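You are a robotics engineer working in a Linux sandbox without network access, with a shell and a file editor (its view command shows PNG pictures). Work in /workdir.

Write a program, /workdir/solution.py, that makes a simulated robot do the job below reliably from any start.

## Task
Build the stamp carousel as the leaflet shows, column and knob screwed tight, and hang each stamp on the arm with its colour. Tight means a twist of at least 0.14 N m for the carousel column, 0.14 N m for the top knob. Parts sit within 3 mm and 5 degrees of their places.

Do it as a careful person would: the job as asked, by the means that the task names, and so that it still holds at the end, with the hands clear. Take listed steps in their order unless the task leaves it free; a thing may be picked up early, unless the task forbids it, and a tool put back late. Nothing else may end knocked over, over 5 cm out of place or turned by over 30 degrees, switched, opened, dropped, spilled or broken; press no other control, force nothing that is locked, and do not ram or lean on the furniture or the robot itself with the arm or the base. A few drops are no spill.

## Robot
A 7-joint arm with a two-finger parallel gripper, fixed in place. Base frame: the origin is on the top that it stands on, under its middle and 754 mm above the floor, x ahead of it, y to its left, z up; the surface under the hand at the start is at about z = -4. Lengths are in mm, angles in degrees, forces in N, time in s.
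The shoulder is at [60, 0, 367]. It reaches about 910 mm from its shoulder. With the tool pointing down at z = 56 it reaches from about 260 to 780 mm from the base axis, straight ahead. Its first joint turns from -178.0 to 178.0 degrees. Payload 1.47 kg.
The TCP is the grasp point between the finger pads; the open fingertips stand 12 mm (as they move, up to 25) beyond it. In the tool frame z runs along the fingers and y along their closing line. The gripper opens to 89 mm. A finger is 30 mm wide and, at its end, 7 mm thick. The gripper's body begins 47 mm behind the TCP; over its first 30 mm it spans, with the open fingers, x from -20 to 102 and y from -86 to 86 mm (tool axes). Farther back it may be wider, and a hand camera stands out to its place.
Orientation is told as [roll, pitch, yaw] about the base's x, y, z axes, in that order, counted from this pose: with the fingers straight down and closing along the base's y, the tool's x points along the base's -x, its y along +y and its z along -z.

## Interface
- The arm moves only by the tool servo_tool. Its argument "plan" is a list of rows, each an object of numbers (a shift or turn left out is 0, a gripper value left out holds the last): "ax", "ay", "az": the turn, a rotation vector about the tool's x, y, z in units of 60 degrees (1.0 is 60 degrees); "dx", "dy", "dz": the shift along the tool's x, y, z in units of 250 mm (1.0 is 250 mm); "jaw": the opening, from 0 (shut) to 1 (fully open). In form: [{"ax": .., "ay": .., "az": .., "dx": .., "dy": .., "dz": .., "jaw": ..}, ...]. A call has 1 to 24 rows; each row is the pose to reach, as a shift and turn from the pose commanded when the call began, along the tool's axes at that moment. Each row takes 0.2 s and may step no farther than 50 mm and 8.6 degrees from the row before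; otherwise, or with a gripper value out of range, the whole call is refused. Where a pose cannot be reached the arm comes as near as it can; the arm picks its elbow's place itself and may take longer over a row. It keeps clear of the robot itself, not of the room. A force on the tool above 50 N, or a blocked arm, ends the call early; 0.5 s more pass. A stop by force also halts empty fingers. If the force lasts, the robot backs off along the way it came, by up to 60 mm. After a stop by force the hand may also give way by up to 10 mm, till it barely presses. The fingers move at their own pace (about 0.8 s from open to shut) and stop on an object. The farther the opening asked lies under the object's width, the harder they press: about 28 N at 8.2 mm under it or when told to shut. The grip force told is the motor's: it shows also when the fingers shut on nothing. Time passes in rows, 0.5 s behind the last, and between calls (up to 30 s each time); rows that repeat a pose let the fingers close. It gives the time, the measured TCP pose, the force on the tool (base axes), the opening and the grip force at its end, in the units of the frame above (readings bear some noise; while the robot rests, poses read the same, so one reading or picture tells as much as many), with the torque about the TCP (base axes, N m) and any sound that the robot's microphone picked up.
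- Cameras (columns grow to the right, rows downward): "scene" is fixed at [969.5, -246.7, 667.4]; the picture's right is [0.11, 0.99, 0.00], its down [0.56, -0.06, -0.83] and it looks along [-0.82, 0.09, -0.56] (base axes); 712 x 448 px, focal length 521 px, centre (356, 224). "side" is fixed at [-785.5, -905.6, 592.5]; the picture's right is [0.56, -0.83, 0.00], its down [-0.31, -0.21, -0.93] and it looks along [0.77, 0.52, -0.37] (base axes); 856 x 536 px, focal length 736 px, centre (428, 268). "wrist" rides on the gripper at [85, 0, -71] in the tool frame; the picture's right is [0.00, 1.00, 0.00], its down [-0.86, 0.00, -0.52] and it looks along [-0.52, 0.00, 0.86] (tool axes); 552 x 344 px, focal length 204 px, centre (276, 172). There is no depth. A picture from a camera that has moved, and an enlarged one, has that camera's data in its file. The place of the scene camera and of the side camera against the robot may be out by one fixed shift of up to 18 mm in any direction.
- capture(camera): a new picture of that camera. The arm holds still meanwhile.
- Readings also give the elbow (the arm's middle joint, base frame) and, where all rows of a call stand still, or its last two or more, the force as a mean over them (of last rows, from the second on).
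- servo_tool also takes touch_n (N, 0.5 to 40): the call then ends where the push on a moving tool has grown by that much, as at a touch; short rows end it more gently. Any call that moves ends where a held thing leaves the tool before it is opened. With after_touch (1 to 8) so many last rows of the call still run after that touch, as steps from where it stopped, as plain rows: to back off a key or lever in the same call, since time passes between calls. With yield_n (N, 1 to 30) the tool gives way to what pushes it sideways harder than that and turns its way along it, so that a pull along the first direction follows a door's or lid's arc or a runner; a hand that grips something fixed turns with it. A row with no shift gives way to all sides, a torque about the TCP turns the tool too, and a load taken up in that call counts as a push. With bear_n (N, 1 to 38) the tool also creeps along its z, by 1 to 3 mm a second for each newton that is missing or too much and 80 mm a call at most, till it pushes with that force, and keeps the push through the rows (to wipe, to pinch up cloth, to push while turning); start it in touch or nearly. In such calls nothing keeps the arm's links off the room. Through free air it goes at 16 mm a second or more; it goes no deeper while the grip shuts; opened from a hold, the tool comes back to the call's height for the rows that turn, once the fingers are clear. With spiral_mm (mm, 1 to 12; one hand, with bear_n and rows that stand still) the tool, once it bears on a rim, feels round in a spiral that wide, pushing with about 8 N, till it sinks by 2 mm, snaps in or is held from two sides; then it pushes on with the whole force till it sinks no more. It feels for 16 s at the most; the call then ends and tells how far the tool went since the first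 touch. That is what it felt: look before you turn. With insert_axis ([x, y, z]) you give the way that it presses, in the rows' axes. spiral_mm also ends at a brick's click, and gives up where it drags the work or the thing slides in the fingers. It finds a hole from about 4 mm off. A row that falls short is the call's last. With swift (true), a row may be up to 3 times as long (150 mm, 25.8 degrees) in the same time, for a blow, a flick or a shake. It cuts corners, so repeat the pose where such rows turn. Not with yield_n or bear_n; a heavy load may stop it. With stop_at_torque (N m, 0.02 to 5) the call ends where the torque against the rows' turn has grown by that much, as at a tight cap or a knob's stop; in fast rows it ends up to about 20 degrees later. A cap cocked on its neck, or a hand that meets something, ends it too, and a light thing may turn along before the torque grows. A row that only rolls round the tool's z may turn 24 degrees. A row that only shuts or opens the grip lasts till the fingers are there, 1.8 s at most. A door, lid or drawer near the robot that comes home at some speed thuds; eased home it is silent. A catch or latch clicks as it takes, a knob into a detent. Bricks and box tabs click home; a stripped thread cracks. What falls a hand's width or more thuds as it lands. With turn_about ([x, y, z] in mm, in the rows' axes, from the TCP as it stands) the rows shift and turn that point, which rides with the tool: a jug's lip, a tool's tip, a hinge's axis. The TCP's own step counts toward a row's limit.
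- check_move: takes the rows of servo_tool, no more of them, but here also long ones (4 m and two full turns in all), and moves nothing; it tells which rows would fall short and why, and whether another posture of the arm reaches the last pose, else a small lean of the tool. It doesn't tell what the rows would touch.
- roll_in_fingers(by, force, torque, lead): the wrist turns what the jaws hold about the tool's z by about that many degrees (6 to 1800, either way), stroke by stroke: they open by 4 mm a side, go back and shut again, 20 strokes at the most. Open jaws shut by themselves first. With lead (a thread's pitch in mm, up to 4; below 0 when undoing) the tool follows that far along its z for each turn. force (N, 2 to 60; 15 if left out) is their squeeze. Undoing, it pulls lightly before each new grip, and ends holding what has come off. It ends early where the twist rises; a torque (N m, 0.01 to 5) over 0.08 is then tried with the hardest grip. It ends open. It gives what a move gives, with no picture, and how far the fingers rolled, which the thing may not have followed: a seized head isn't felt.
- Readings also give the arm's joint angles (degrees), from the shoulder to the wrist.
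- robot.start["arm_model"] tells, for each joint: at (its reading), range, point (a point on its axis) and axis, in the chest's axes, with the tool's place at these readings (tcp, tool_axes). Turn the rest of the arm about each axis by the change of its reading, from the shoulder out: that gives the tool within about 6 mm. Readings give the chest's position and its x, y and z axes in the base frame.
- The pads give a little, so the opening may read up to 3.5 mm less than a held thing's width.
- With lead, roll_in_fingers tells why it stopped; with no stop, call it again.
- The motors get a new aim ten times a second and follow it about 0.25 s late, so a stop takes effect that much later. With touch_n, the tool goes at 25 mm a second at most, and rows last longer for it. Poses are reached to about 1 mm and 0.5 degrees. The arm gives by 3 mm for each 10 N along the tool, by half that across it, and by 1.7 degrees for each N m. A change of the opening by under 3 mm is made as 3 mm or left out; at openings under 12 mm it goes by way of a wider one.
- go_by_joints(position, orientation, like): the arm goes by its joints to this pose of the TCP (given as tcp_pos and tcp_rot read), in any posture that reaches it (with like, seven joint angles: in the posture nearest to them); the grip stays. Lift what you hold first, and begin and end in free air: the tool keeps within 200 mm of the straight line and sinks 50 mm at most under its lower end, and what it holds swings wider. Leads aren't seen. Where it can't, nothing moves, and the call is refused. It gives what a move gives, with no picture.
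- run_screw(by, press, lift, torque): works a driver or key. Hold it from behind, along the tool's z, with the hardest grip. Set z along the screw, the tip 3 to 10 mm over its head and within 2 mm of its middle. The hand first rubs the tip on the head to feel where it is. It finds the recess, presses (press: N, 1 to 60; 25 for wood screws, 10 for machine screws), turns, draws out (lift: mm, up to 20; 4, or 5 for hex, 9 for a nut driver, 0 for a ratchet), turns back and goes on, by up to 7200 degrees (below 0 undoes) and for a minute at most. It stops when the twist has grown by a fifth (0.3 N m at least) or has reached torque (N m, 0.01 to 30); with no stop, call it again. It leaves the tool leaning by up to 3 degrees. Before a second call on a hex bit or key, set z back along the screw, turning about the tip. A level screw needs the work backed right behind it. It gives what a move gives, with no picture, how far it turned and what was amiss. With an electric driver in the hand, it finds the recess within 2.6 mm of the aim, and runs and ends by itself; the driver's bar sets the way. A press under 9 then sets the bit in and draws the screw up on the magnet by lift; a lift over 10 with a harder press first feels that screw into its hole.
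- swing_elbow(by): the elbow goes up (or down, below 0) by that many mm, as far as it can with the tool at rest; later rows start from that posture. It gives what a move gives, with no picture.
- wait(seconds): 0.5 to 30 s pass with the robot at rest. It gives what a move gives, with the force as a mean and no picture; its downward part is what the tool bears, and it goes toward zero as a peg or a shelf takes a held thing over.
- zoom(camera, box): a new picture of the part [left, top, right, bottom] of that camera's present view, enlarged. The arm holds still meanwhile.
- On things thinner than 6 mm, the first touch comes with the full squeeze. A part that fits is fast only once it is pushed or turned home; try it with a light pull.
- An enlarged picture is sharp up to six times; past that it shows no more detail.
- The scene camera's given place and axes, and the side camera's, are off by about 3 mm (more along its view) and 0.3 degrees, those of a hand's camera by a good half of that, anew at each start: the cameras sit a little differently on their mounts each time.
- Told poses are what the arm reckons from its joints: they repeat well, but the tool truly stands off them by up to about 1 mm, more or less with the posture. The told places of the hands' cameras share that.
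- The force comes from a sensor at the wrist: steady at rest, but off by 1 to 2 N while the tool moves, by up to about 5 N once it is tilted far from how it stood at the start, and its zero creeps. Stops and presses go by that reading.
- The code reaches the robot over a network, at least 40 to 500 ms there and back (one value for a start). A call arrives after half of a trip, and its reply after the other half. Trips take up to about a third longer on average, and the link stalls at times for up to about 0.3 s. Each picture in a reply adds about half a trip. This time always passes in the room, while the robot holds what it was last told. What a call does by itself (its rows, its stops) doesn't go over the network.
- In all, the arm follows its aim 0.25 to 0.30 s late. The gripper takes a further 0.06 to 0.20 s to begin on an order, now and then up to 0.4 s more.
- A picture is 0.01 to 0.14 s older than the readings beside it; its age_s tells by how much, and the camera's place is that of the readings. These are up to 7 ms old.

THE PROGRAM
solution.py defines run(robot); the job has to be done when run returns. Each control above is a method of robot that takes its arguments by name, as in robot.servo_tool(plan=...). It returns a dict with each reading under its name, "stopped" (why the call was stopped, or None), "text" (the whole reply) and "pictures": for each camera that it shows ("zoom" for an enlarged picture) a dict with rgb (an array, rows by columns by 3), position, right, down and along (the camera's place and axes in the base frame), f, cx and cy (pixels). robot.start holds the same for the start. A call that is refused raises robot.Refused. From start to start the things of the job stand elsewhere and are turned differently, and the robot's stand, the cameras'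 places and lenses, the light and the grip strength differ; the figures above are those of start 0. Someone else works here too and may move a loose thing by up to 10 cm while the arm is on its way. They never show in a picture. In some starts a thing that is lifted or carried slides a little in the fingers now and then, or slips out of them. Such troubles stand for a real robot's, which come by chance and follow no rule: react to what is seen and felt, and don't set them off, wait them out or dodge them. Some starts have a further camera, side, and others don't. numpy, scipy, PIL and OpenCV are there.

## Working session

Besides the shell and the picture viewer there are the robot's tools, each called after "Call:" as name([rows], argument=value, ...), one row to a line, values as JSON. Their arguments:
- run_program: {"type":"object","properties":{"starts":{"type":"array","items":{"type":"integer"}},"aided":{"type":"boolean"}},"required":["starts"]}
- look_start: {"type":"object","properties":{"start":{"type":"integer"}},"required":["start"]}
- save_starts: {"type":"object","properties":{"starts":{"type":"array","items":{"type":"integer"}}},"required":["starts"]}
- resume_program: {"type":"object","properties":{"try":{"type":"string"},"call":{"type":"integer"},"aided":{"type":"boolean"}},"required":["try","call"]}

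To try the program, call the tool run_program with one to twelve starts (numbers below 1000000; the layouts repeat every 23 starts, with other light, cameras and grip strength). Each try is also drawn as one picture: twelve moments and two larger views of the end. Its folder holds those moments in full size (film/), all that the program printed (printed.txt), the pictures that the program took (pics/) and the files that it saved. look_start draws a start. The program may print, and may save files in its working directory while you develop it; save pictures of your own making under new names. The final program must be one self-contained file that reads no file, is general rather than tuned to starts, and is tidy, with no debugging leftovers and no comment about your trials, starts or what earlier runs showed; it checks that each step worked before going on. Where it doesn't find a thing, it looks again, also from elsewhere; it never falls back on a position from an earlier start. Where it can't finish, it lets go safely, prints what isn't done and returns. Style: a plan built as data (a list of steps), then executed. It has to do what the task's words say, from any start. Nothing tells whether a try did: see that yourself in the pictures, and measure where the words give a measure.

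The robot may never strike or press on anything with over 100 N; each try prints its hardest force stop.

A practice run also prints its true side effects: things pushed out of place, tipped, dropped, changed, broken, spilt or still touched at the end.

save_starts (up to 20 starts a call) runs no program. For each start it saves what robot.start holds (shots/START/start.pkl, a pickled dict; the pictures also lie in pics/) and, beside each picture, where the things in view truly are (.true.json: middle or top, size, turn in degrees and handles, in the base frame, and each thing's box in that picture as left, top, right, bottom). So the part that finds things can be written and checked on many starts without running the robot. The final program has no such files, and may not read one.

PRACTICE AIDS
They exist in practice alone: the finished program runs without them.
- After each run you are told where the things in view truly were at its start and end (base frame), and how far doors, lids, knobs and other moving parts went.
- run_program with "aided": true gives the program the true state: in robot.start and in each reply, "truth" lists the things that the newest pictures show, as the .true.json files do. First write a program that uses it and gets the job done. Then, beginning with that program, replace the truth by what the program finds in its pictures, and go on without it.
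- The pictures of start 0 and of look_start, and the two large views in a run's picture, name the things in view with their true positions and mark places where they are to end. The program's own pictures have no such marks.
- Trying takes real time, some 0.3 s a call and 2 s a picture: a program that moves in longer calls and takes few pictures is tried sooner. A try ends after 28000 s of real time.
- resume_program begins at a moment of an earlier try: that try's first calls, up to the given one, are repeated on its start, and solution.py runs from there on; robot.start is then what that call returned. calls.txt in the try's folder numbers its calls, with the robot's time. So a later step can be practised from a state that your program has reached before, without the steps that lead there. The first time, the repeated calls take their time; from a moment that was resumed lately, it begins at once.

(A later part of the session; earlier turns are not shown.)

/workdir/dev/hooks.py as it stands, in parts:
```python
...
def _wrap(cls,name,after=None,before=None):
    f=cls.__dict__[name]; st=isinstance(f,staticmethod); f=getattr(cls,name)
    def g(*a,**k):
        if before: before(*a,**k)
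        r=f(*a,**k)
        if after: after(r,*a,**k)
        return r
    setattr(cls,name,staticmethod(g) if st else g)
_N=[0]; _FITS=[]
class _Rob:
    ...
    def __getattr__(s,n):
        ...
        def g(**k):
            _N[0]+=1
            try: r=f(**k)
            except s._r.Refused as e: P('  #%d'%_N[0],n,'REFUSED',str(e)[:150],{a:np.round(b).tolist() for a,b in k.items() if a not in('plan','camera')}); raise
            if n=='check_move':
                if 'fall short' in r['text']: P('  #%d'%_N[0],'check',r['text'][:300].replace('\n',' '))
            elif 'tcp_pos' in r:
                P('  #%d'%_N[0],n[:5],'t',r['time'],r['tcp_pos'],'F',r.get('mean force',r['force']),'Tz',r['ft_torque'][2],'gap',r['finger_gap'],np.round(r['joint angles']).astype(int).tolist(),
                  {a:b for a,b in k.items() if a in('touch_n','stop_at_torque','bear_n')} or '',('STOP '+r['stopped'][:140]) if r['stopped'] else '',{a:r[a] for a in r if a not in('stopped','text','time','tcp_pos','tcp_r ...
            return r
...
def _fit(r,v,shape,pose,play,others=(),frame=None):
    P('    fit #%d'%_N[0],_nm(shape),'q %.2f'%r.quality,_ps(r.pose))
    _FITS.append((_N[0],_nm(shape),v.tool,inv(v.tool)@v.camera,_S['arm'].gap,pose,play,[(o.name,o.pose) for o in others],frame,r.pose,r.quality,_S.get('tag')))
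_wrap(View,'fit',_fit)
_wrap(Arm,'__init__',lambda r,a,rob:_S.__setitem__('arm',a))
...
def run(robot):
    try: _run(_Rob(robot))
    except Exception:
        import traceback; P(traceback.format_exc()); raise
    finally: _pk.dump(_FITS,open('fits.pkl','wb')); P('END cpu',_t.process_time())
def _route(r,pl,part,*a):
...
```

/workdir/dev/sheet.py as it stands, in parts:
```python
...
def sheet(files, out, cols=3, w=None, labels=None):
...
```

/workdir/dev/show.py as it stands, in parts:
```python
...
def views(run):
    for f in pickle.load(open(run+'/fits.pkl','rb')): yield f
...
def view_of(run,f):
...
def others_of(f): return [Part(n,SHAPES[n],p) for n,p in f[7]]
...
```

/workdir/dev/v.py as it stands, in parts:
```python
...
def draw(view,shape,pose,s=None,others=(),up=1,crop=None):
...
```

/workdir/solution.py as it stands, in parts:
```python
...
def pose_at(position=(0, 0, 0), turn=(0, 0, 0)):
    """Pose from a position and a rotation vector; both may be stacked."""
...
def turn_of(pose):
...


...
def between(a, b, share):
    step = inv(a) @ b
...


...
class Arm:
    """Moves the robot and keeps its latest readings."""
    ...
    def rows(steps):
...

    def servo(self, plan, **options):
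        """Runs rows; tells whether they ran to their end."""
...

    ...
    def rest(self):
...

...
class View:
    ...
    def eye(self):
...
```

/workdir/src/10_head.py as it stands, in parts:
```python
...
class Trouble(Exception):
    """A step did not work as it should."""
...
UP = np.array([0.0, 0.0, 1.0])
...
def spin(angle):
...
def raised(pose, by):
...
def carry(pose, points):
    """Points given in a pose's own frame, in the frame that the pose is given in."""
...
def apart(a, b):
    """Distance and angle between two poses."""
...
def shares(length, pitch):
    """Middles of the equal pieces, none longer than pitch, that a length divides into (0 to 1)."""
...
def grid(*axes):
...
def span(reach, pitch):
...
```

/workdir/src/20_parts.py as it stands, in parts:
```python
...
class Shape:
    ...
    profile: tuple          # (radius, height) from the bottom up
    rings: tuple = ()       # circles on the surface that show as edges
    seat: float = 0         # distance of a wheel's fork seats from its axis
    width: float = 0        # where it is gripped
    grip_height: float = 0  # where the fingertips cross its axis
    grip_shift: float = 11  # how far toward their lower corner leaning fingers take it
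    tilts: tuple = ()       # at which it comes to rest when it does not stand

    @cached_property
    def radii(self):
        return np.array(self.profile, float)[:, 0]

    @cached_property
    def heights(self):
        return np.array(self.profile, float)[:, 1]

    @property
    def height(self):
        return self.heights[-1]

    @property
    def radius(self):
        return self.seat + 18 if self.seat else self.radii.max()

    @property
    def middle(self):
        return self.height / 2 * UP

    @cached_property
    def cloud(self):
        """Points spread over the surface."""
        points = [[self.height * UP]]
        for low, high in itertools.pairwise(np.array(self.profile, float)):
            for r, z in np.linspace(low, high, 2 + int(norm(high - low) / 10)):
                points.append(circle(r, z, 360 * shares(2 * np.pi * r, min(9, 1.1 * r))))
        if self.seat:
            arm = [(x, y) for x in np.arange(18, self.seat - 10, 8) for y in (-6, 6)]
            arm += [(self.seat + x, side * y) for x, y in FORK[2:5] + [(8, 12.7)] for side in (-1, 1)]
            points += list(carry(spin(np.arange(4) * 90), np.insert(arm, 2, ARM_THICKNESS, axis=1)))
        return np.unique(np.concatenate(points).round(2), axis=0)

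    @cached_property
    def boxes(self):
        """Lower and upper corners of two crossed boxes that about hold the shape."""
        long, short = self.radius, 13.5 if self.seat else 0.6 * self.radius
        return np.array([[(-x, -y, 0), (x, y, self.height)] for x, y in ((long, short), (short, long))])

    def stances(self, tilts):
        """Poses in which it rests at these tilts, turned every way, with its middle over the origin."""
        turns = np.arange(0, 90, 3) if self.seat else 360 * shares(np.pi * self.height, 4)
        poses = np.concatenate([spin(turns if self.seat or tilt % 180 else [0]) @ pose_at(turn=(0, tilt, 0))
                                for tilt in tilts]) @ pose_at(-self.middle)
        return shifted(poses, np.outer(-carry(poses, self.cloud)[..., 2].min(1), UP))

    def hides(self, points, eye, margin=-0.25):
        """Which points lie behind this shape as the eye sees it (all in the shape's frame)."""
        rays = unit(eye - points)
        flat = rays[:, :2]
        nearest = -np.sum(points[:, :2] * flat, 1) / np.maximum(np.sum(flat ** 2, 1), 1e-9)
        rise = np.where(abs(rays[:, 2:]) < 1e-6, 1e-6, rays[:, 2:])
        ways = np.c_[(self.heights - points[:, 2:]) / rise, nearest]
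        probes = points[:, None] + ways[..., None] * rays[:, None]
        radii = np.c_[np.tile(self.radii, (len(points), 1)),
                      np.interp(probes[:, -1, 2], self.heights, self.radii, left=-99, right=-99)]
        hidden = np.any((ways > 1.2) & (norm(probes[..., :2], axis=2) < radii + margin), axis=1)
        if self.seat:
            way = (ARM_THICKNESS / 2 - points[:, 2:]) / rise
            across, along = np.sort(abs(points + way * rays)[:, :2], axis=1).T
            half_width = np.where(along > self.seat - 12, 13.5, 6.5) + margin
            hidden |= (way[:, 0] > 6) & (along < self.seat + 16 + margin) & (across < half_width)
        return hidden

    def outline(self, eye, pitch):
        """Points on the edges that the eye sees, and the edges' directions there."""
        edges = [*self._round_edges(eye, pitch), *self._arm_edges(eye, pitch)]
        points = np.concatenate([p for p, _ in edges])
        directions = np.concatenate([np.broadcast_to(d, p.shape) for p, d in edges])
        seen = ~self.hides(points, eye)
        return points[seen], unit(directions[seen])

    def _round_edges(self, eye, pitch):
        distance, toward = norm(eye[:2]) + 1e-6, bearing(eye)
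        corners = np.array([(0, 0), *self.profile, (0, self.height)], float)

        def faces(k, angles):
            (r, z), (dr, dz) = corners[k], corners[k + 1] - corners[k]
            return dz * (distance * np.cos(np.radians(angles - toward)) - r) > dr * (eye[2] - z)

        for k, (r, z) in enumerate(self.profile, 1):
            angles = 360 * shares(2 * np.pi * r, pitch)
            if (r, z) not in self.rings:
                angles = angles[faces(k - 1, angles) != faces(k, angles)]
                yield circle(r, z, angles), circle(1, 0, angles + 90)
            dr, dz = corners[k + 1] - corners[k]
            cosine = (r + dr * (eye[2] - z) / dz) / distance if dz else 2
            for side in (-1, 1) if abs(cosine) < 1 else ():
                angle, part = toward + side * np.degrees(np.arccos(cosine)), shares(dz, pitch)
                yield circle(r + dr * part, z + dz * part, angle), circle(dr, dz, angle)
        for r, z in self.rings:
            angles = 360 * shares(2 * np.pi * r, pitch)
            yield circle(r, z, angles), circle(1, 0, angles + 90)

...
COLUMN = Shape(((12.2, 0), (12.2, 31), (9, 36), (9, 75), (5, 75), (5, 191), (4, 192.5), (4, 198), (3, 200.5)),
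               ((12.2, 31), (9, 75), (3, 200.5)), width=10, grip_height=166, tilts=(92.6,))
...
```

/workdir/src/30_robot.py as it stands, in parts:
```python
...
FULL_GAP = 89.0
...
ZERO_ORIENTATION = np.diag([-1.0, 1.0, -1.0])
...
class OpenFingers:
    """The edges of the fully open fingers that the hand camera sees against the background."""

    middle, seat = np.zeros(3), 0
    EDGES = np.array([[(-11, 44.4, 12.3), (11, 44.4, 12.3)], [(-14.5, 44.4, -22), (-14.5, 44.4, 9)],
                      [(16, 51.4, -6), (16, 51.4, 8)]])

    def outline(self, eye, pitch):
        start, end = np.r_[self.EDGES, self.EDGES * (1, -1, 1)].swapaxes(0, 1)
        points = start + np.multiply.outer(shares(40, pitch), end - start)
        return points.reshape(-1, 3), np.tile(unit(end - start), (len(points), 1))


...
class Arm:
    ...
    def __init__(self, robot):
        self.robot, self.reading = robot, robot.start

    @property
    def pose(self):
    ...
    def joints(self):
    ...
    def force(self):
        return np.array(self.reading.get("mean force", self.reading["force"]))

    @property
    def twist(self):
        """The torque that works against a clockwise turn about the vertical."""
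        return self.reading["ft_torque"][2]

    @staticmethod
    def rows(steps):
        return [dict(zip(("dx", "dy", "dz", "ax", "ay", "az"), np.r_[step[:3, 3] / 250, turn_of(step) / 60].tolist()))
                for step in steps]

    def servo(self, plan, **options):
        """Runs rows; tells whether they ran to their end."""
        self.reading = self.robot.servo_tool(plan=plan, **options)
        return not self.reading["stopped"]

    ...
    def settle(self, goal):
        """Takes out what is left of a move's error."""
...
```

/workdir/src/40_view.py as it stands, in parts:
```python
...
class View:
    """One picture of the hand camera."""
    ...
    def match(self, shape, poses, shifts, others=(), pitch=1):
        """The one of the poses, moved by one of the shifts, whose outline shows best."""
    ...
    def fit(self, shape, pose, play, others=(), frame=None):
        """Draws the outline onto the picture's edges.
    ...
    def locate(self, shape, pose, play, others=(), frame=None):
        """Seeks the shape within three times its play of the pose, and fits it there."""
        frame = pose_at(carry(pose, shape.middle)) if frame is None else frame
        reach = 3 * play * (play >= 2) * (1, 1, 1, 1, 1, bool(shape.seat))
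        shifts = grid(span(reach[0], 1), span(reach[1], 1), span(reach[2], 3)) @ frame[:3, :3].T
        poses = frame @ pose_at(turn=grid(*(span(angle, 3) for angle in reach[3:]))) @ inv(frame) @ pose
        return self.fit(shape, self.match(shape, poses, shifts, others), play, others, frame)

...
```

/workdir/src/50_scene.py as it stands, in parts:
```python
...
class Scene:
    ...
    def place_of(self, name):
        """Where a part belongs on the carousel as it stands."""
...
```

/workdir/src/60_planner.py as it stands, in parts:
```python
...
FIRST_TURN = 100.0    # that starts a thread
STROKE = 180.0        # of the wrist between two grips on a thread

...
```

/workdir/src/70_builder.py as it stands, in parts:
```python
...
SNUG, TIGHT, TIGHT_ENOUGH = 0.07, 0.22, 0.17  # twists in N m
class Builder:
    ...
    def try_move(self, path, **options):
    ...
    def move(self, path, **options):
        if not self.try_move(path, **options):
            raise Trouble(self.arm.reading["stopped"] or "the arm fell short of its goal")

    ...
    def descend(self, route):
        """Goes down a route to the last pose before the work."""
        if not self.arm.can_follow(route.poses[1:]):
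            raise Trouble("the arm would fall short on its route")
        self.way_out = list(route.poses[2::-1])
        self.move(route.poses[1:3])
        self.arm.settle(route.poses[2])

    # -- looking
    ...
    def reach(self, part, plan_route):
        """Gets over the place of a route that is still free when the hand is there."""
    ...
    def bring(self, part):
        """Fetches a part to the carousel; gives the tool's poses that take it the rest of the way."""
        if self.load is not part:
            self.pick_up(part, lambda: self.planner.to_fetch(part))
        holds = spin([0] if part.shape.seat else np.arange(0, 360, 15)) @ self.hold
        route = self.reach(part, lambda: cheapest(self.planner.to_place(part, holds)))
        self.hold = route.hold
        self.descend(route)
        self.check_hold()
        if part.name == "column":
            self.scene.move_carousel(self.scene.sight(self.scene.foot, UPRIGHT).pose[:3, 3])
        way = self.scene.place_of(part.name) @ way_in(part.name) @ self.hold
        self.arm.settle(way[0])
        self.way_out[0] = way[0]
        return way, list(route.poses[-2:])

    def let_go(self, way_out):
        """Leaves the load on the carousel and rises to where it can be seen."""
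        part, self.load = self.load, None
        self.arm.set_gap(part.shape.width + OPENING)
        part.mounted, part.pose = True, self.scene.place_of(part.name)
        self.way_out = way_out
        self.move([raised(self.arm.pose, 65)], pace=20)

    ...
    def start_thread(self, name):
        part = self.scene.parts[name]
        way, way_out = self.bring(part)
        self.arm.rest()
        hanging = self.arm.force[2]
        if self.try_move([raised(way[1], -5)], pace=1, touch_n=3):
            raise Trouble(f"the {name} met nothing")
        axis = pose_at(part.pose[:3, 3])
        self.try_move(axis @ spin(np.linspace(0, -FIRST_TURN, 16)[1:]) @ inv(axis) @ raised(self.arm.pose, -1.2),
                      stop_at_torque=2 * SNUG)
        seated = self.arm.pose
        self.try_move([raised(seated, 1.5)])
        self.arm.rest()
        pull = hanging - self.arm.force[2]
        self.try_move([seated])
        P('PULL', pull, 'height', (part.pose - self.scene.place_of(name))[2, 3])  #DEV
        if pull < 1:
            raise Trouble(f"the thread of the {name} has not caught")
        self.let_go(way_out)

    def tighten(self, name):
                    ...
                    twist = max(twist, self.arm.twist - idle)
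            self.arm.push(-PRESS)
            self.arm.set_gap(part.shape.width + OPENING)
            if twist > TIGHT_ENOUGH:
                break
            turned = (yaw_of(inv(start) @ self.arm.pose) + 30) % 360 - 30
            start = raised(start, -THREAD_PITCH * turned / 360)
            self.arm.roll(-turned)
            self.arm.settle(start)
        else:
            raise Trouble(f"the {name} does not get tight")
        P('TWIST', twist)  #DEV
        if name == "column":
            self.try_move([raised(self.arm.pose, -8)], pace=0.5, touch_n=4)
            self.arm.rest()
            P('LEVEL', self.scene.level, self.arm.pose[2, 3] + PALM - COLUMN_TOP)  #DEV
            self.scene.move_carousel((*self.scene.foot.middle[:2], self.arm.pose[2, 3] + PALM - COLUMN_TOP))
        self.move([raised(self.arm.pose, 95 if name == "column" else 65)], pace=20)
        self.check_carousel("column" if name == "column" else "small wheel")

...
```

Call:
run_program(starts=[6])

```text
start 6: the program ran to its end; ended at 161 s after 130 calls; force stops 0; side effects: car column is still touched; picture: runs/014_start6/film.png
truly, at the start (base frame, mm): carousel foot middle [293.0, -125.0, 5.0], turned -57.0 degrees; spacer tube middle [232.0, 268.0, 39.0], turned -86.0 degrees; round stamp middle [451.0, -172.0, 25.0], turned 117.0 degrees; round stamp middle [236.0, -414.0, 25.0], turned -163.0 degrees; round stamp middle [345.0, -392.0, 25.0], turned -137.0 degrees; round stamp middle [302.0, -295.0, 25.0], turned -164.0 degrees; large wheel middle [251.0, 100.0, 2.0], turned -56.0 degrees; round stamp middle [217.0, -321.0, 25.0], turned -17.0 degrees; round stamp middle [377.0, -553.0, 25.0], turned -102.0 degrees; round stamp middle [376.0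, -487.0, 25.0], turned 55.0 degrees; round stamp middle [487.0, -538.0, 25.0], turned -53.0 degrees; small wheel middle [454.0, -329.0, 2.0], turned -35.0 degrees; carousel column middle [172.0, 264.0, 104.0], turned -86.0 degrees; top knob middle [295.0, 360.0, 2.0], turned 116.0 degrees; leaflet middle [477.0, 194.0, 124.0], turned -79.0 degrees; peg board middle [232.0, 268.0, 7.0], turned -86.0 degrees
truly, at the end (base frame, mm): carousel foot middle [394.0, -184.0, 291.0], turned -2.0 degrees; spacer tube middle [231.0, 268.0, 39.0], turned -86.0 degrees; round stamp middle [451.0, -172.0, 25.0], turned 117.0 degrees; round stamp middle [236.0, -414.0, 25.0], turned -163.0 degrees; round stamp middle [345.0, -392.0, 25.0], turned -137.0 degrees; round stamp middle [302.0, -295.0, 25.0], turned -164.0 degrees; large wheel middle [251.0, 100.0, 2.0], turned -56.0 degrees; round stamp middle [217.0, -321.0, 25.0], turned -17.0 degrees; round stamp middle [377.0, -553.0, 25.0], turned -102.0 degrees; round stamp middle [376.0, -487.0, 25.0], turned 55.0 degrees; round stamp middle [487.0, -538.0, 25.0], turned -53.0 degrees; small wheel middle [454.0, -329.0, 2.0], turned -35.0 degrees; carousel column middle [395.0, -184.0, 401.0], turned -118.0 degrees; top knob middle [295.0, 360.0, 2.0], turned 116.0 degrees
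truly, parts that move: neighbouring cable flap turns from 0 (shut) to 105 (open) degrees: 92.1 at the start, 92.1 to 92.1 on the way, 92.1 at the end
start_thread ['column'] the thread of the column has not caught
start_thread ['column'] the thread of the column has not caught
start_thread ['column'] the column met nothing
```

```bash
cd /workdir && sed -n '/STEP start_thread/,$p' runs/014_start6/log.txt | sed 's/  */ /g; s/, /,/g' | cut -c1-190 | head -62
```

```text
 47 STEP start_thread ['column']
 47 route column cost 1.1 lean -0 [ 67. -17. -0. 107. 0. 91. 7.]
 51 #42 go_by t 51.0 [205.2,350.9,497.8] F [-0.2,0.5,-0.2] Tz 0.0 gap 88.8 [69,-17,-1,106,0,91,8] 
 52 fit #43 column q 0.84 [168.09 264. -2.24] tilt 0.3 yaw -0.2
 53 fit #44 large wheel q 0.96 [247.65 99.93 -13.26] tilt 0.1 yaw -56.0
 53 fit #45 spacer q 0.83 [229.01 271.23 7.63] tilt 0.2 yaw 0.1
 54 fit #46 knob q 0.95 [293. 359.98 -21.4 ] tilt 0.0 yaw -0.0
 54 #47 servo t 54.6 [205.1,351.0,497.8] F [0.02,0.42,-0.05] Tz 0.0 gap 24.4 [69,-17,-1,106,0,91,8] {"joints allow a turn about the tool's z of": [180.0,-190.0]}
 56 #49 servo t 57.1 [170.2,265.9,254.9] F [0.2,0.4,0.0] Tz 0.01 gap 24.0 [66,-31,2,158,1,54,7] {"joints allow a turn about the tool's z of": [200.0,-240.0]}
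 56 #50 servo t 58.0 [170.6,266.5,254.4] F [0.1,0.1,0.1] Tz 0.01 gap 24.0 [66,-31,1,158,1,53,6] {"joints allow a turn about the tool's z of": [200.0,-240.0]}
 57 #51 servo t 59.1 [169.2,266.5,254.6] F [-0.4,0.2,-0.1] Tz 0.01 gap 24.0 [66,-32,2,158,1,53,6] {"joints allow a turn about the tool's z of": [200.0,-240.0]}
 57 #52 servo t 60.0 [170.8,266.2,254.4] F [0.1,0.2,-0.1] Tz 0.01 gap 24.0 [66,-32,1,158,1,53,6] {"joints allow a turn about the tool's z of": [200.0,-240.0]}
 57 fit #53 column q 0.81 [170.08 264.31 1.57] tilt 0.3 yaw -0.0
 59 #54 servo t 63.9 [170.6,263.8,193.1] F [0.0,0.3,0.0] Tz 0.0 gap 24.0 [65,-23,2,164,2,39,6] {'touch_n': 6} {"joints allow a turn about the tool's z of": [190.0,-230.0]}
 60 #55 servo t 65.2 [170.6,263.7,193.1] F [0.14,0.26,0.15] Tz 0.0 gap 9.6 [65,-23,2,164,2,39,6] {"joints allow a turn about the tool's z of": [190.0,-230.0]}
 62 #56 servo t 67.2 [170.7,264.0,252.7] F [0.1,0.5,-1.4] Tz 0.0 gap 9.6 [67,-32,0,159,1,53,6] {"joints allow a turn about the tool's z of": [200.0,-240.0]}
 64 #57 servo t 69.9 [205.7,352.7,497.0] F [-0.1,-0.2,-1.2] Tz -0.01 gap 9.6 [66,-17,2,106,0,91,7] {"joints allow a turn about the tool's z of": [170.0,-190.0]}
 66 #58 go_by t 72.7 [395.9,-176.6,497.3] F [-0.2,0.3,-1.3] Tz 0.0 gap 9.6 [9,-21,-29,107,-10,92,-33] 
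 67 fit #59 large wheel q 0.94 [252.27 103.64 -9.72] tilt 0.2 yaw -56.0
 68 fit #60 Lstamp q 1.00 [ 451.75 -169.21 -12.49] tilt 0.1 yaw 0.1
 69 fit #61 Lstamp q 0.79 [ 301.2 -292.7 -15. ] tilt 0.1 yaw 0.1
 70 fit #62 Sstamp q 0.81 [ 217.09 -318.29 -12.84] tilt 0.2 yaw 0.2
 72 #64 servo t 77.9 [295.7,-126.1,219.8] F [0.0,0.1,-1.0] Tz 0.0 gap 9.6 [2,-37,-32,164,-25,51,-24] {"joints allow a turn about the tool's z of": [270.0,-180.0]}
 73 #65 servo t 78.9 [296.3,-124.9,219.1] F [0.2,0.3,-1.2] Tz 0.0 gap 9.6 [2,-37,-32,164,-25,51,-24] {"joints allow a turn about the tool's z of": [270.0,-180.0]}
 74 #66 servo t 80.6 [295.9,-126.0,220.0] F [0.2,0.4,-1.1] Tz 0.01 gap 9.6 [2,-37,-32,164,-25,51,-24] {"joints allow a turn about the tool's z of": [270.0,-180.0]}
 75 #67 servo t 81.5 [295.9,-124.7,218.9] F [0.3,0.0,-1.0] Tz 0.01 gap 9.6 [2,-37,-33,164,-24,51,-24] {"joints allow a turn about the tool's z of": [270.0,-180.0]}
 76 fit #68 column q 0.74 [ 293.9 -124.11 24.71] tilt 1.6 yaw 0.2
 76 HOLD column move at grip (tool) [ 3.11 -0.14 2.91] turn [ 0.07 -1.79 -0.14] q 0.74
 76 fit #69 foot q 1.00 [ 292.73 -124.35 -8.59] tilt 0.1 yaw 0.0
 77 #70 servo t 83.4 [288.9,-125.1,221.6] F [0.1,0.2,-1.4] Tz 0.0 gap 9.6 [0,-41,-32,166,-25,51,-25] {"joints allow a turn about the tool's z of": [270.0,-180.0]}
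 78 #71 servo t 84.3 [288.3,-125.9,221.7] F [0.0,0.2,-1.2] Tz 0.0 gap 9.6 [0,-41,-33,166,-25,51,-25] {"joints allow a turn about the tool's z of": [270.0,-180.0]}
 79 #72 servo t 85.2 [289.0,-124.7,221.4] F [0.1,0.1,-1.1] Tz 0.0 gap 9.6 [0,-41,-32,166,-25,51,-25] {"joints allow a turn about the tool's z of": [270.0,-180.0]}
 79 #73 wait t 86.5 [289.0,-124.8,221.4] F [0.06,0.12,-1.17] Tz 0.0 gap 9.6 [0,-41,-32,166,-25,51,-25] 
 82 #74 servo t 90.1 [289.7,-125.6,209.1] F [-0.1,0.3,0.4] Tz 0.0 gap 9.6 [0,-38,-34,167,-26,48,-25] {'touch_n': 3} STOP stopped in row 15: the force on the tool changed by as much as was as
 86 #75 servo t 93.7 [292.3,-120.9,207.6] F [-0.1,0.3,-1.1] Tz 0.0 gap 9.6 [-18,-33,-10,168,-10,44,59] {'stop_at_torque': 0.14} {"joints allow a turn about the tool's z of": [170.0,-270.0]}
 86 #76 servo t 94.6 [292.9,-121.6,208.5] F [-0.2,0.2,-1.3] Tz 0.0 gap 9.6 [-19,-33,-8,168,-8,44,65] {'stop_at_torque': 0.14} {"joints allow a turn about the tool's z of": [160.0,-280.0]}
 87 #77 servo t 95.6 [293.2,-121.4,209.9] F [0.1,0.2,-1.2] Tz 0.0 gap 9.6 [-19,-33,-8,168,-8,45,65] {"joints allow a turn about the tool's z of": [160.0,-280.0]}
 88 #78 wait t 96.8 [293.0,-121.4,209.7] F [0.1,0.18,-1.15] Tz -0.01 gap 9.6 [-19,-33,-8,168,-8,45,65] 
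 89 #79 servo t 97.7 [292.9,-121.3,208.0] F [0.0,0.0,-1.3] Tz 0.0 gap 9.6 [-19,-33,-8,168,-8,44,65] {"joints allow a turn about the tool's z of": [160.0,-280.0]}
 89 PULL -0.020000000000000018 height 2.8125517693074915
 89 TROUBLE the thread of the column has not caught
 89 STEP start_thread ['column']
 91 #80 servo t 101.2 [288.7,-125.7,221.2] F [0.0,0.2,-1.3] Tz 0.0 gap 9.6 [-2,-40,-30,166,-24,50,-19] {"joints allow a turn about the tool's z of": [260.0,-190.0]}
 94 #81 servo t 103.8 [397.1,-177.2,498.0] F [0.1,0.0,-1.7] Tz -0.01 gap 9.6 [8,-20,-28,106,-9,92,-34] {"joints allow a turn about the tool's z of": [220.0,-200.0]}
 95 #82 go_by t 105.0 [394.1,-187.2,500.2] F [0.2,0.4,-0.9] Tz 0.0 gap 9.6 [6,-21,-28,106,-8,91,-51] 
 96 fit #83 large wheel q 0.94 [252.32 103.31 -9.48] tilt 0.2 yaw -56.0
 97 fit #84 Lstamp q 1.00 [ 451.88 -169.54 -14.69] tilt 0.1 yaw 0.0
 97 fit #85 Lstamp q 0.69 [ 299.23 -295.09 -21.95] tilt 0.0 yaw -0.1
 100 #87 servo t 109.3 [287.8,-127.0,222.3] F [-0.1,0.2,-0.8] Tz 0.01 gap 9.6 [-3,-40,-30,166,-22,51,-43] {"joints allow a turn about the tool's z of": [280.0,-160.0]}
 100 #88 servo t 110.2 [290.0,-127.0,221.2] F [0.1,0.2,-0.9] Tz 0.0 gap 9.6 [-3,-39,-30,166,-22,50,-43] {"joints allow a turn about the tool's z of": [280.0,-160.0]}
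 101 #89 servo t 111.1 [289.0,-126.2,221.9] F [0.2,0.5,-1.0] Tz 0.0 gap 9.6 [-3,-39,-30,166,-22,51,-43] {"joints allow a turn about the tool's z of": [280.0,-170.0]}
 102 #90 servo t 112.1 [289.1,-126.3,221.5] F [-0.2,0.5,-0.9] Tz 0.02 gap 9.6 [-3,-39,-30,166,-22,50,-42] {"joints allow a turn about the tool's z of": [280.0,-170.0]}
 102 fit #91 column q 0.83 [ 292.27 -124.33 30.73] tilt 0.9 yaw -0.3
 102 HOLD column move at grip (tool) [-2.28 0.1 -2.84] turn [ 0.09 1. -0.05] q 0.83
 103 fit #92 foot q 1.00 [ 292.73 -124.47 -8.38] tilt 0.0 yaw -0.0
 104 #93 servo t 113.8 [292.6,-125.3,218.9] F [0.0,0.1,-1.0] Tz 0.01 gap 9.6 [-2,-38,-29,166,-22,50,-42] {"joints allow a turn about the tool's z of": [280.0,-170.0]}
 104 #94 servo t 114.7 [291.5,-124.8,219.5] F [0.0,0.3,-1.1] Tz 0.01 gap 9.6 [-2,-38,-29,166,-22,50,-42] {"joints allow a turn about the tool's z of": [280.0,-170.0]}
 105 #95 servo t 115.6 [291.5,-124.7,219.2] F [0.0,0.3,-1.2] Tz 0.01 gap 9.6 [-3,-38,-29,166,-22,50,-42] {"joints allow a turn about the tool's z of": [280.0,-170.0]}
 106 #96 wait t 116.8 [291.5,-124.7,219.2] F [-0.1,0.4,-1.24] Tz 0.01 gap 9.6 [-3,-38,-29,166,-22,50,-42] 
 108 #97 servo t 120.7 [291.6,-125.4,205.6] F [0.3,-1.3,-0.4] Tz -0.03 gap 9.6 [-2,-35,-30,167,-23,46,-42] {'touch_n': 3} STOP stopped in row 16: the force on the tool changed by as much as 
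 112 #98 servo t 124.2 [292.2,-124.2,205.2] F [0.6,0.9,-0.2] Tz -0.01 gap 9.6 [-20,-32,-9,167,-7,44,41] {'stop_at_torque': 0.14} {"joints allow a turn about the tool's z of": [190.0,-260.0]}
 112 #99 servo t 125.3 [292.5,-124.2,205.1] F [-1.4,0.3,3.3] Tz 0.02 gap 9.6 [-21,-31,-7,167,-6,44,47] {'stop_at_torque': 0.14} {"joints allow a turn about the tool's z of": [180.0,-260.0]}
```

```bash
cd /workdir && sed -i "s/'truth','mean force')} or ''/'truth','mean force') and 'allow' not in a} or ''/" dev/hooks.py; cat > lg <<'E'
#!/bin/bash
# lg run from-pattern count
sed -n "/$2/,\$p" runs/$1/log.txt | sed "s/  */ /g; s/, /,/g; s/{\"joints allow.*}//; s/stopped in row/row/; s/the force on the tool changed by as much as was as.*/touch/; s/\[ /[/g" | cut -c1-${4:-170} | head -${3:-40}
E
chmod +x lg; ./lg 014_start6 '#99 ' 6; cd dev; python - <<'E'
from show import *
run='/workdir/runs/014_start6'; F={f[0]:f for f in views(run)}
ims=[]
for n in (53,68,91):
    f=F[n]; v=view_of(run,f); v.image=255*(v.image/255)**.75
    ims.append(draw(v,COLUMN,f[9],None,others_of(f),up=3,crop=40))
sheet(ims,'a.png',3)
E
```

```text
 112 #99 servo t 125.3 [292.5,-124.2,205.1] F [-1.4,0.3,3.3] Tz 0.02 gap 9.6 [-21,-31,-7,167,-6,44,47] {'stop_at_torque': 0.14} 
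 113 #100 servo t 126.2 [292.4,-124.1,205.1] F [-0.3,0.1,0.5] Tz 0.0 gap 9.6 [-22,-32,-7,167,-6,44,47] 
 114 #101 wait t 127.4 [292.4,-124.2,205.1] F [-0.48,0.15,0.54] Tz -0.01 gap 9.6 [-22,-32,-7,167,-6,44,47] 
 115 #102 servo t 128.3 [292.4,-124.2,205.1] F [-0.5,0.2,0.5] Tz -0.01 gap 9.6 [-22,-32,-7,167,-6,44,47] 
 115 PULL -1.78 height 2.457843293133111
 115 TROUBLE the thread of the column has not caught
```

View /workdir/dev/a.png

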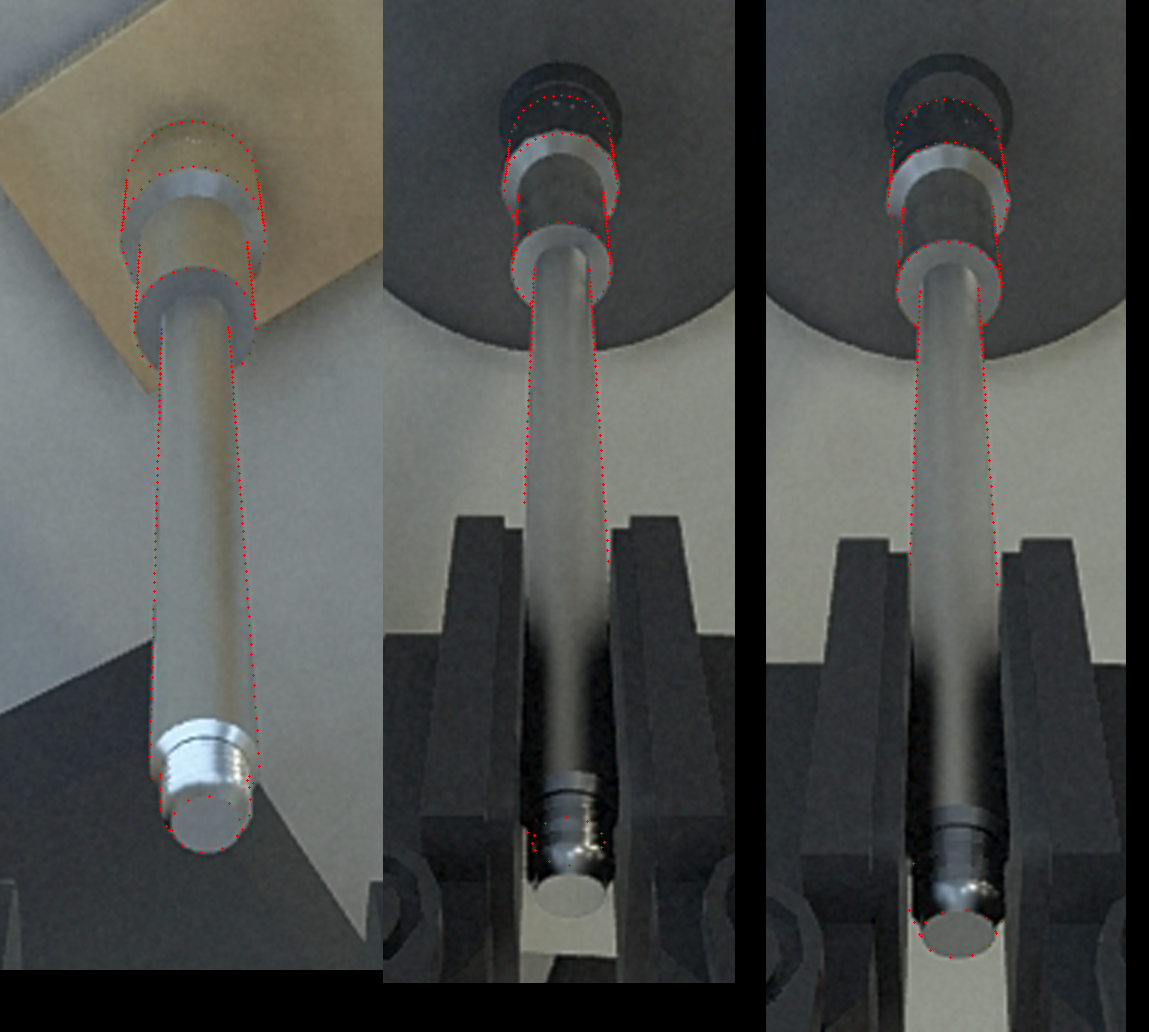

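```bash
cd /workdir && cat > dev/exp8.py <<'E'
def run(robot):
    arm=Arm(robot); T0=arm.pose; C=T0.copy(); out=open('exp.txt','w')
    def step(d,n=1,hold=0,turn=(0,0,0),wait=False,**k):
        nonlocal C
        S=between(np.eye(4),pose_at(d,turn),np.r_[np.arange(1,n+1)/n,np.ones(hold)])
        before=arm.pose
        arm.servo(arm.rows(S),**k); C=C@S[-1]; E=inv(C)@arm.pose; M=inv(before@S[-1])@arm.pose
        s='%s n%d h%d %s err %s %s  vs last %s'%(d,n,hold,k or '',E[:3,3].round(1),turn_of(E).round(1),M[:3,3].round(1))
        if wait: arm.rest(); E=inv(C)@arm.pose; s+=' rest %s'%E[:3,3].round(1)
        print(s,file=out,flush=True)
    for _ in range(3): step((0,0,0))
    for _ in range(5): step((0.02,0,0))
    for _ in range(5): step((0.3,0,0))
    for _ in range(4): step((0,0,-1),wait=True)
    for _ in range(4): step((0,1,0),hold=3)
    for _ in range(4): step((0,-2,0),n=4,touch_n=5)
    for _ in range(4): step((0,0,-20),n=4,wait=True)
    for _ in range(3): step((0,0,0))
    for _ in range(4): step((0,0,20),n=4,hold=3)
    for _ in range(3): step((0,0,0),n=4,turn=(0,0,-30),wait=True)
E
cat src/*.py dev/exp8.py dev/hooks.py > solution.py
```

```text
(no output)
```

Call:
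run_program(starts=[6])

```text
start 6: the program ran to its end; ended at 64 s after 50 calls; force stops 0; side effects: none; picture: runs/015_start6/film.png
truly, at the start (base frame, mm): carousel foot middle [293.0, -125.0, 5.0], turned -57.0 degrees; spacer tube middle [232.0, 268.0, 39.0], turned -86.0 degrees; round stamp middle [451.0, -172.0, 25.0], turned 117.0 degrees; round stamp middle [236.0, -414.0, 25.0], turned -163.0 degrees; round stamp middle [345.0, -392.0, 25.0], turned -137.0 degrees; round stamp middle [302.0, -295.0, 25.0], turned -164.0 degrees; large wheel middle [251.0, 100.0, 2.0], turned -56.0 degrees; round stamp middle [217.0, -321.0, 25.0], turned -17.0 degrees; round stamp middle [377.0, -553.0, 25.0], turned -102.0 degrees; round stamp middle [376.0, -487.0, 25.0], turned 55.0 degrees; round stamp middle [487.0, -538.0, 25.0], turned -53.0 degrees; small wheel middle [454.0, -329.0, 2.0], turned -35.0 degrees; carousel column middle [172.0, 264.0, 104.0], turned -86.0 degrees; top knob middle [295.0, 360.0, 2.0], turned 116.0 degrees; leaflet middle [477.0, 194.0, 124.0], turned -79.0 degrees; peg board middle [232.0, 268.0, 7.0], turned -86.0 degrees
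truly, at the end (base frame, mm): carousel foot middle [293.0, -125.0, 5.0], turned -57.0 degrees; spacer tube middle [232.0, 268.0, 39.0], turned -86.0 degrees; round stamp middle [451.0, -172.0, 25.0], turned 117.0 degrees; round stamp middle [236.0, -414.0, 25.0], turned -163.0 degrees; round stamp middle [345.0, -392.0, 25.0], turned -137.0 degrees; round stamp middle [302.0, -295.0, 25.0], turned -164.0 degrees; large wheel middle [251.0, 100.0, 2.0], turned -56.0 degrees; round stamp middle [217.0, -321.0, 25.0], turned -17.0 degrees; round stamp middle [377.0, -553.0, 25.0], turned -102.0 degrees; round stamp middle [376.0, -487.0, 25.0], turned 55.0 degrees; round stamp middle [487.0, -538.0, 25.0], turned -53.0 degrees; small wheel middle [454.0, -329.0, 2.0], turned -35.0 degrees; carousel column middle [172.0, 264.0, 104.0], turned -86.0 degrees; top knob middle [295.0, 360.0, 2.0], turned 116.0 degrees; leaflet middle [477.0, 194.0, 124.0], turned -79.0 degrees; peg board middle [232.0, 268.0, 7.0], turned -86.0 degrees
```

```bash
cd /workdir && sed 's/  */ /g' runs/015_start6/exp.txt
```

```text
(0, 0, 0) n1 h0 err [ 0. -0. 0.] [ 0. 0. -0.] vs last [ 0. -0. 0.]
(0, 0, 0) n1 h0 err [ 0. -0. 0.] [ 0. 0. -0.] vs last [ 0. -0. 0.]
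(0, 0, 0) n1 h0 err [ 0. -0. 0.] [ 0. 0. -0.] vs last [ 0. -0. 0.]
(0.02, 0, 0) n1 h0 err [-0. 0. 0.] [ 0. 0. -0.] vs last [-0. 0. 0.]
(0.02, 0, 0) n1 h0 err [-0. 0. -0.] [ 0. 0. -0.] vs last [-0. 0. 0.]
(0.02, 0, 0) n1 h0 err [-0.1 0. -0. ] [ 0. 0. -0.] vs last [-0. 0. 0.]
(0.02, 0, 0) n1 h0 err [-0.1 0. -0. ] [ 0. 0. -0.] vs last [-0. 0. 0.]
(0.02, 0, 0) n1 h0 err [-0.1 0. -0. ] [ 0. 0. -0.] vs last [-0. 0. 0.]
(0.3, 0, 0) n1 h0 err [-0.4 0. -0. ] [ 0. 0. -0.] vs last [-0.3 -0. 0. ]
(0.3, 0, 0) n1 h0 err [-0.7 0. -0. ] [ 0. 0. -0.] vs last [-0.3 -0. 0. ]
(0.3, 0, 0) n1 h0 err [ 0.1 0.6 -0.2] [ 0. 0. -0.] vs last [ 0.8 0.6 -0.2]
(0.3, 0, 0) n1 h0 err [ 0.2 -0.5 -0.1] [ 0. 0. -0.] vs last [ 0.1 -1.1 0.1]
(0.3, 0, 0) n1 h0 err [-0.1 -0.4 0. ] [ 0. 0. -0.] vs last [-0.3 0.1 0.1]
(0, 0, -1) n1 h0 err [-0.1 -0.4 0.1] [ 0. 0. -0.] vs last [0. 0. 0.1] rest [-0.2 -0.4 0.2]
(0, 0, -1) n1 h0 err [ 0. -0.4 0.1] [ 0. 0. -0.] vs last [ 0.2 0. -0.1] rest [ 0. -0.4 0.2]
(0, 0, -1) n1 h0 err [ 0. -0.3 0. ] [ 0. 0. -0.] vs last [ 0. 0.1 -0.2] rest [ 0. -0.3 0.1]
(0, 0, -1) n1 h0 err [-0.3 -0.4 0.2] [ 0. 0. -0.] vs last [-0.3 -0.1 0.1] rest [-0.3 -0.4 0.3]
(0, 1, 0) n1 h3 err [0.2 0.1 0.4] [ 0. 0. -0.] vs last [0.5 0.5 0.1]
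(0, 1, 0) n1 h3 err [-0.2 -0.2 0.3] [ 0. 0. -0.] vs last [-0.4 -0.3 -0.1]
(0, 1, 0) n1 h3 err [-0.1 0.4 0.3] [ 0. 0. -0.] vs last [0.1 0.6 0. ]
(0, 1, 0) n1 h3 err [-0.2 0.1 0.2] [ 0. 0. -0.] vs last [-0.1 -0.3 -0.1]
(0, -2, 0) n4 h0 {'touch_n': 5} err [-0.2 0. -0.8] [ 0. 0. -0.] vs last [-0. -0.1 -1. ]
(0, -2, 0) n4 h0 {'touch_n': 5} err [-0.3 0.4 -0.4] [ 0. 0. -0.] vs last [-0.1 0.4 0.4]
(0, -2, 0) n4 h0 {'touch_n': 5} err [-0.2 0. -0.4] [ 0. 0. -0.] vs last [ 0.1 -0.4 -0. ]
(0, -2, 0) n4 h0 {'touch_n': 5} err [-0. -0.3 -0.3] [ 0. 0. -0.] vs last [ 0.2 -0.3 0.1]
(0, 0, -20) n4 h0 err [-0.3 -0. -0.2] [ 0. 0. -0.] vs last [-0.3 0.3 0.1] rest [-0.2 0.1 0.2]
(0, 0, -20) n4 h0 err [ 0.2 -0.2 0.3] [ 0. 0. -0.] vs last [ 0.3 -0.2 0.1] rest [ 0.1 -0.3 0.4]
(0, 0, -20) n4 h0 err [ 0.2 -0.4 -0.7] [ 0. 0. -0.1] vs last [ 0.1 -0.1 -1.1] rest [ 0.2 -0.4 -0.4]
(0, 0, -20) n4 h0 err [ 0. 0.3 -0. ] [ 0. 0. -0.1] vs last [-0.2 0.7 0.4] rest [0.1 0.1 0.3]
(0, 0, 0) n1 h0 err [0.1 0.1 0.3] [ 0. 0. -0.1] vs last [0. 0. 0.]
(0, 0, 0) n1 h0 err [0.1 0.1 0.3] [ 0. 0. -0.1] vs last [0. 0. 0.]
(0, 0, 0) n1 h0 err [0.1 0.1 0.3] [ 0. 0. -0.1] vs last [0. 0. 0.]
(0, 0, 20) n4 h3 err [ 0.3 0.1 -0.2] [ 0. 0. -0.] vs last [ 0.2 0. -0.5]
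(0, 0, 20) n4 h3 err [-0. 0.4 -0.2] [ 0. 0. -0.] vs last [-0.3 0.2 0. ]
(0, 0, 20) n4 h3 err [ 0.4 0.2 -0.1] [ 0. 0. -0.] vs last [ 0.5 -0.2 0.1]
(0, 0, 20) n4 h3 err [0.3 0.6 0.1] [ 0. 0. -0.] vs last [-0.1 0.4 0.2]
(0, 0, 0) n4 h0 err [ 0. -0.2 0.2] [ 0. -0.1 -0.1] vs last [ 0.1 -0.9 0.1] rest [ 0. -0.1 0.2]
(0, 0, 0) n4 h0 err [ 0.3 -0.5 0.3] [ 0.1 0. -0.1] vs last [ 0.2 -0.5 0.1] rest [ 0.4 -0.5 -0.1]
(0, 0, 0) n4 h0 err [-0.2 0.1 -0.3] [-0.2 -0.2 6.2] vs last [-0.8 0.3 -0.2] rest [-0.1 0.1 -0.3]
```

```bash
cd /workdir && ./lg 014_start6 '#103 ' 4; python - <<'E'
p='src/30_robot.py'; s=open(p).read()
s=s.replace('''        self.robot, self.reading = robot, robot.start
''','''        self.robot, self.reading = robot, robot.start
        self.aim = self.pose  # the pose last commanded, from which the next rows count
''')
a=s.index("    @staticmethod\n    def rows"); 
s=s[:a]+'''    @property
    def on_aim(self):
        distance, angle = apart(self.pose, self.aim)
        return distance < 1.5 + 0.4 * norm(self.force) and angle < 0.7 + 2 * norm(self.reading["ft_torque"])

    @staticmethod
    def rows(steps):
        return [dict(zip(("dx", "dy", "dz", "ax", "ay", "az"), np.r_[step[:3, 3] / 250, turn_of(step) / 60].tolist()))
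                for step in steps]

    def servo(self, steps, **options):
        """Goes through poses given in the frame of the aim; tells whether it got to the last."""
        self.reading = self.robot.servo_tool(plan=self.rows(steps), **options)
        self.aim, self.hitch = self.aim @ steps[-1], self.reading["stopped"]
        for _ in range(2):
            if not self.hitch and not self.on_aim:
                self.rest()
        if self.hitch or not self.on_aim:
            self.aim, self.hitch = self.pose, self.hitch or "the arm fell short of its goal"
        return not self.hitch

    def follow(self, path, pace=45, turn_pace=8, **options):
        """Goes straight from pose to pose, so many mm and degrees a row; tells whether it got there."""
        poses = []
        for a, b in itertools.pairwise([self.aim, *path]):
            distance, angle = apart(a, b)
            count = int(max(distance / pace, angle / turn_pace)) + 1
            poses += list(between(a, b, np.arange(1, count + 1) / count))
        while poses:
            steps = inv(self.aim) @ np.array(poses[:24])
            turns = turn_of(steps)
            fits = norm(np.diff(turns, axis=0, prepend=0), axis=1) < turn_pace + 0.5
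            steps = steps[np.logical_and.accumulate(fits)]
            if not self.servo(steps, **options):
                return False
            del poses[:len(steps)]
        return True

    def can_follow(self, path):
        return "fall short" not in self.robot.check_move(plan=self.rows(inv(self.aim) @ path))["text"]

    def take_posture(self, goal, joints):
        angles = Rotation.from_matrix(goal[:3, :3] @ ZERO_ORIENTATION).as_euler("xyz", degrees=True)
        try:
            self.reading = self.robot.go_by_joints(position=goal[:3, 3].tolist(), orientation=angles.tolist(),
                                                   like=joints.tolist())
        except self.robot.Refused:
            return False
        self.aim = self.pose
        return not self.reading["stopped"]

    def set_gap(self, gap):
        self.reading = self.robot.servo_tool(plan=[{"jaw": float(min(1, gap / FULL_GAP))}])

    def roll(self, angle, turn_pace=23, lead=0, **options):
        """Turns clockwise about the tool's own axis; tells whether it turned all the way."""
        angles = np.outer(np.linspace(0, angle, 3)[1:], UP)
        return self.follow(self.aim @ pose_at(angles * lead / 360, angles), turn_pace=turn_pace, **options)

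    def push(self, by):
        """Moves the aim along the tool; where the tool cannot follow, the arm springs."""
        self.follow([self.aim @ pose_at(by * UP)], pace=2.5)

    def rest(self):
        self.reading = self.robot.wait(seconds=0.5)


'''
s=s.replace("  # the pose last commanded, from which the next rows count\n","  # the pose last commanded, from which the next rows count\n        self.hitch = None     # why the last move ended early\n")
open(p,'w').write(s)

p='src/70_builder.py'; s=open(p).read()
s=s.replace('Trouble(self.arm.reading["stopped"] or "the arm fell short of its goal")','Trouble(self.arm.hitch)')
s=s.replace("        self.arm.settle(route.poses[2])\n","")
s=s.replace("        self.arm.settle(way[0])\n","        self.move(way[:1], pace=10)\n")
s=s.replace("            self.arm.settle(start)\n","            self.move([start], pace=5)\n")
s=s.replace('''        self.try_move(axis @ spin(np.linspace(0, -FIRST_TURN, 16)[1:]) @ inv(axis) @ raised(self.arm.pose, -1.2),
                      stop_at_torque=2 * SNUG)
        seated = self.arm.pose
        self.try_move([raised(seated, 1.5)])
''','''        pressed = raised(way[1], self.arm.pose[2, 3] - way[1, 2, 3] - 1.8)
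        self.try_move(axis @ spin(np.linspace(0, -FIRST_TURN, 16)) @ inv(axis) @ pressed, stop_at_torque=2 * SNUG)
        seated = raised(self.arm.aim, self.arm.pose[2, 3] - self.arm.aim[2, 3])
        self.try_move([raised(seated, 2)])
''').replace("        axis = pose_at(part.pose[:3, 3])\n","        axis = self.scene.place_of(name)\n")
s=s.replace("raised(self.arm.pose, 65)","raised(self.arm.aim, 65)").replace("raised(self.arm.pose, 95","raised(self.arm.aim, 95").replace("raised(self.arm.pose, -8)","raised(self.arm.aim, -8)")
open(p,'w').write(s)
p='src/60_planner.py'; s=open(p).read()
s=s.replace("STROKE = 180.0 ","STROKE = 175.0 ")
open(p,'w').write(s)

p='src/20_parts.py'; s=open(p).read()
s=s.replace('''        for r, z in self.rings:
            angles = 360 * shares(2 * np.pi * r, pitch)''','''        for r, z in self.rings:
            angles = 360 * shares(2 * np.pi * max(r, 10), pitch)''')
open(p,'w').write(s)
p='src/40_view.py'; s=open(p).read()
a=s.index("        shifts = grid(span(reach[0], 1)"); b=s.index("    @cached_property\n    def tones")
s=s[:a]+'''        shifts = grid(span(reach[0], 1), span(reach[1], 1), span(reach[2], 3 if reach[1] else 1)) @ frame[:3, :3].T
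        turns = grid(*(span(angle, min(3, 150 / shape.height)) for angle in reach[3:]))
        rough = self.match(shape, frame @ pose_at(turn=turns) @ inv(frame) @ pose, shifts, others)
        near, far = (self.fit(shape, start, play, others, frame) for start in (pose, rough))
        return far if far.quality > near.quality + 0.03 else near

'''+s[b:]
open(p,'w').write(s)
p='src/30_robot.py'; s=open(p).read()
s=s.replace("middle, seat = np.zeros(3), 0","middle, height, seat = np.zeros(3), 35, 0")
open(p,'w').write(s)
s=open('dev/hooks.py').read()
s=s.replace("_wrap(View,'fit',_fit)","""_wrap(View,'fit',lambda *a,**k:None if _S.get('loc') else _fit(*a,**k))
_wrap(View,'locate',lambda *a,**k:(_S.pop('loc'),_fit(*a,**k)),lambda *a,**k:_S.__setitem__('loc',1))
_wrap(Arm,'servo',lambda r,a,*x,**k:_ERR.append((_N[0],a.aim,a.pose,a.force)))
_wrap(Arm,'take_posture',lambda r,a,g,j:_ERR.append((-_N[0],g,a.pose,a.force)))""").replace("_N=[0]; _FITS=[]","_N=[0]; _FITS=[]; _ERR=[]").replace("finally: ","finally: _pk.dump(_ERR,open('err.pkl','wb')); ")
open('dev/hooks.py','w').write(s)
E
./mk; cd dev; python - <<'E'
from show import *
run='/workdir/runs/014_start6'; F={f[0]:f for f in views(run)}
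for n in (43,53,68,91):
    f=F[n]; v=view_of(run,f); t0=time.time()
    s=v.locate(COLUMN,f[5],f[6],others_of(f),f[8]); print(n,f[5][:3,3],s.pose[:3,3],carry(s.pose,200*UP),s.quality,time.time()-t0)
E
```

```text
 118 #103 servo t 131.8 [291.1,-124.3,213.2] F [-0.2,0.8,-14.6] Tz 0.0 gap 9.6 [-4,-36,-27,166,-21,48,-36] 
 120 #104 servo t 134.7 [393.2,-187.5,503.8] F [-0.2,0.6,-14.2] Tz 0.02 gap 10.0 [5,-20,-27,106,-8,92,-51] 
 121 #105 go_by t 135.6 [394.7,-182.5,496.8] F [0.2,0.2,-14.0] Tz 0.0 gap 10.0 [5,-20,-26,107,-8,91,-50] 
 122 fit #106 large wheel q 0.93 [252.46 103.42 -9.11] tilt 0.2 yaw -56.0
43 [167.04 261.4   -8.22] [168.11 264.08  -2.19] [168.53 263.24 197.81] 0.8121019108280255 0.1663649082183838
53 [169.04 262.4   -2.22] [170.09 264.35   1.66] [170.94 263.96 201.66] 0.8173076923076923 0.1456284523010254
68 [ 294.01 -124.18   28.16] [ 293.73 -124.2    24.76] [ 299.59 -123.56  224.68] 0.7030075187969925 0.4588336944580078
91 [ 292.14 -124.17   33.73] [ 292.27 -124.33   30.73] [ 289.83 -126.28  230.7 ] 0.8277153558052435 0.45287275314331055
```

```bash
cd /workdir/dev; python - <<'E'
from show import *
run='/workdir/runs/014_start6'; F={f[0]:f for f in views(run)}
f=F[68]; v=view_of(run,f); ims=[]
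_f=View.fit
def fit(self,sh,pose,*a):
    s=_f(self,sh,pose,*a); print(pose[:3,3],carry(pose,200*UP),'->',s.pose[:3,3],carry(s.pose,200*UP),s.quality)
    ims.append(draw(v,sh,pose,None,up=3,crop=30)); ims.append(draw(v,sh,s.pose,s,up=3,crop=30)); return s
View.fit=fit
v.locate(COLUMN,f[5],f[6],others_of(f),f[8])
g=F[91]; P=f[2]@inv(g[2])@g[9]; v.fit(COLUMN,P,f[6],(),f[8])
sheet(ims,'a.png',6)
E
```

```text
[ 294.01 -124.18   28.16] [ 303.38 -122.73  227.93] -> [ 293.73 -124.2    24.76] [ 299.59 -123.56  224.68] 0.7030075187969925
[ 293.38 -124.32   23.14] [ 297.71 -124.23  223.09] -> [ 294.   -124.09   22.93] [ 297.47 -124.19  222.9 ] 0.6928838951310862
[ 294.44 -123.81   27.49] [ 296.69 -124.58  227.48] -> [ 296.63 -123.13   27.51] [ 296.33 -124.77  227.5 ] 0.7657992565055762
```

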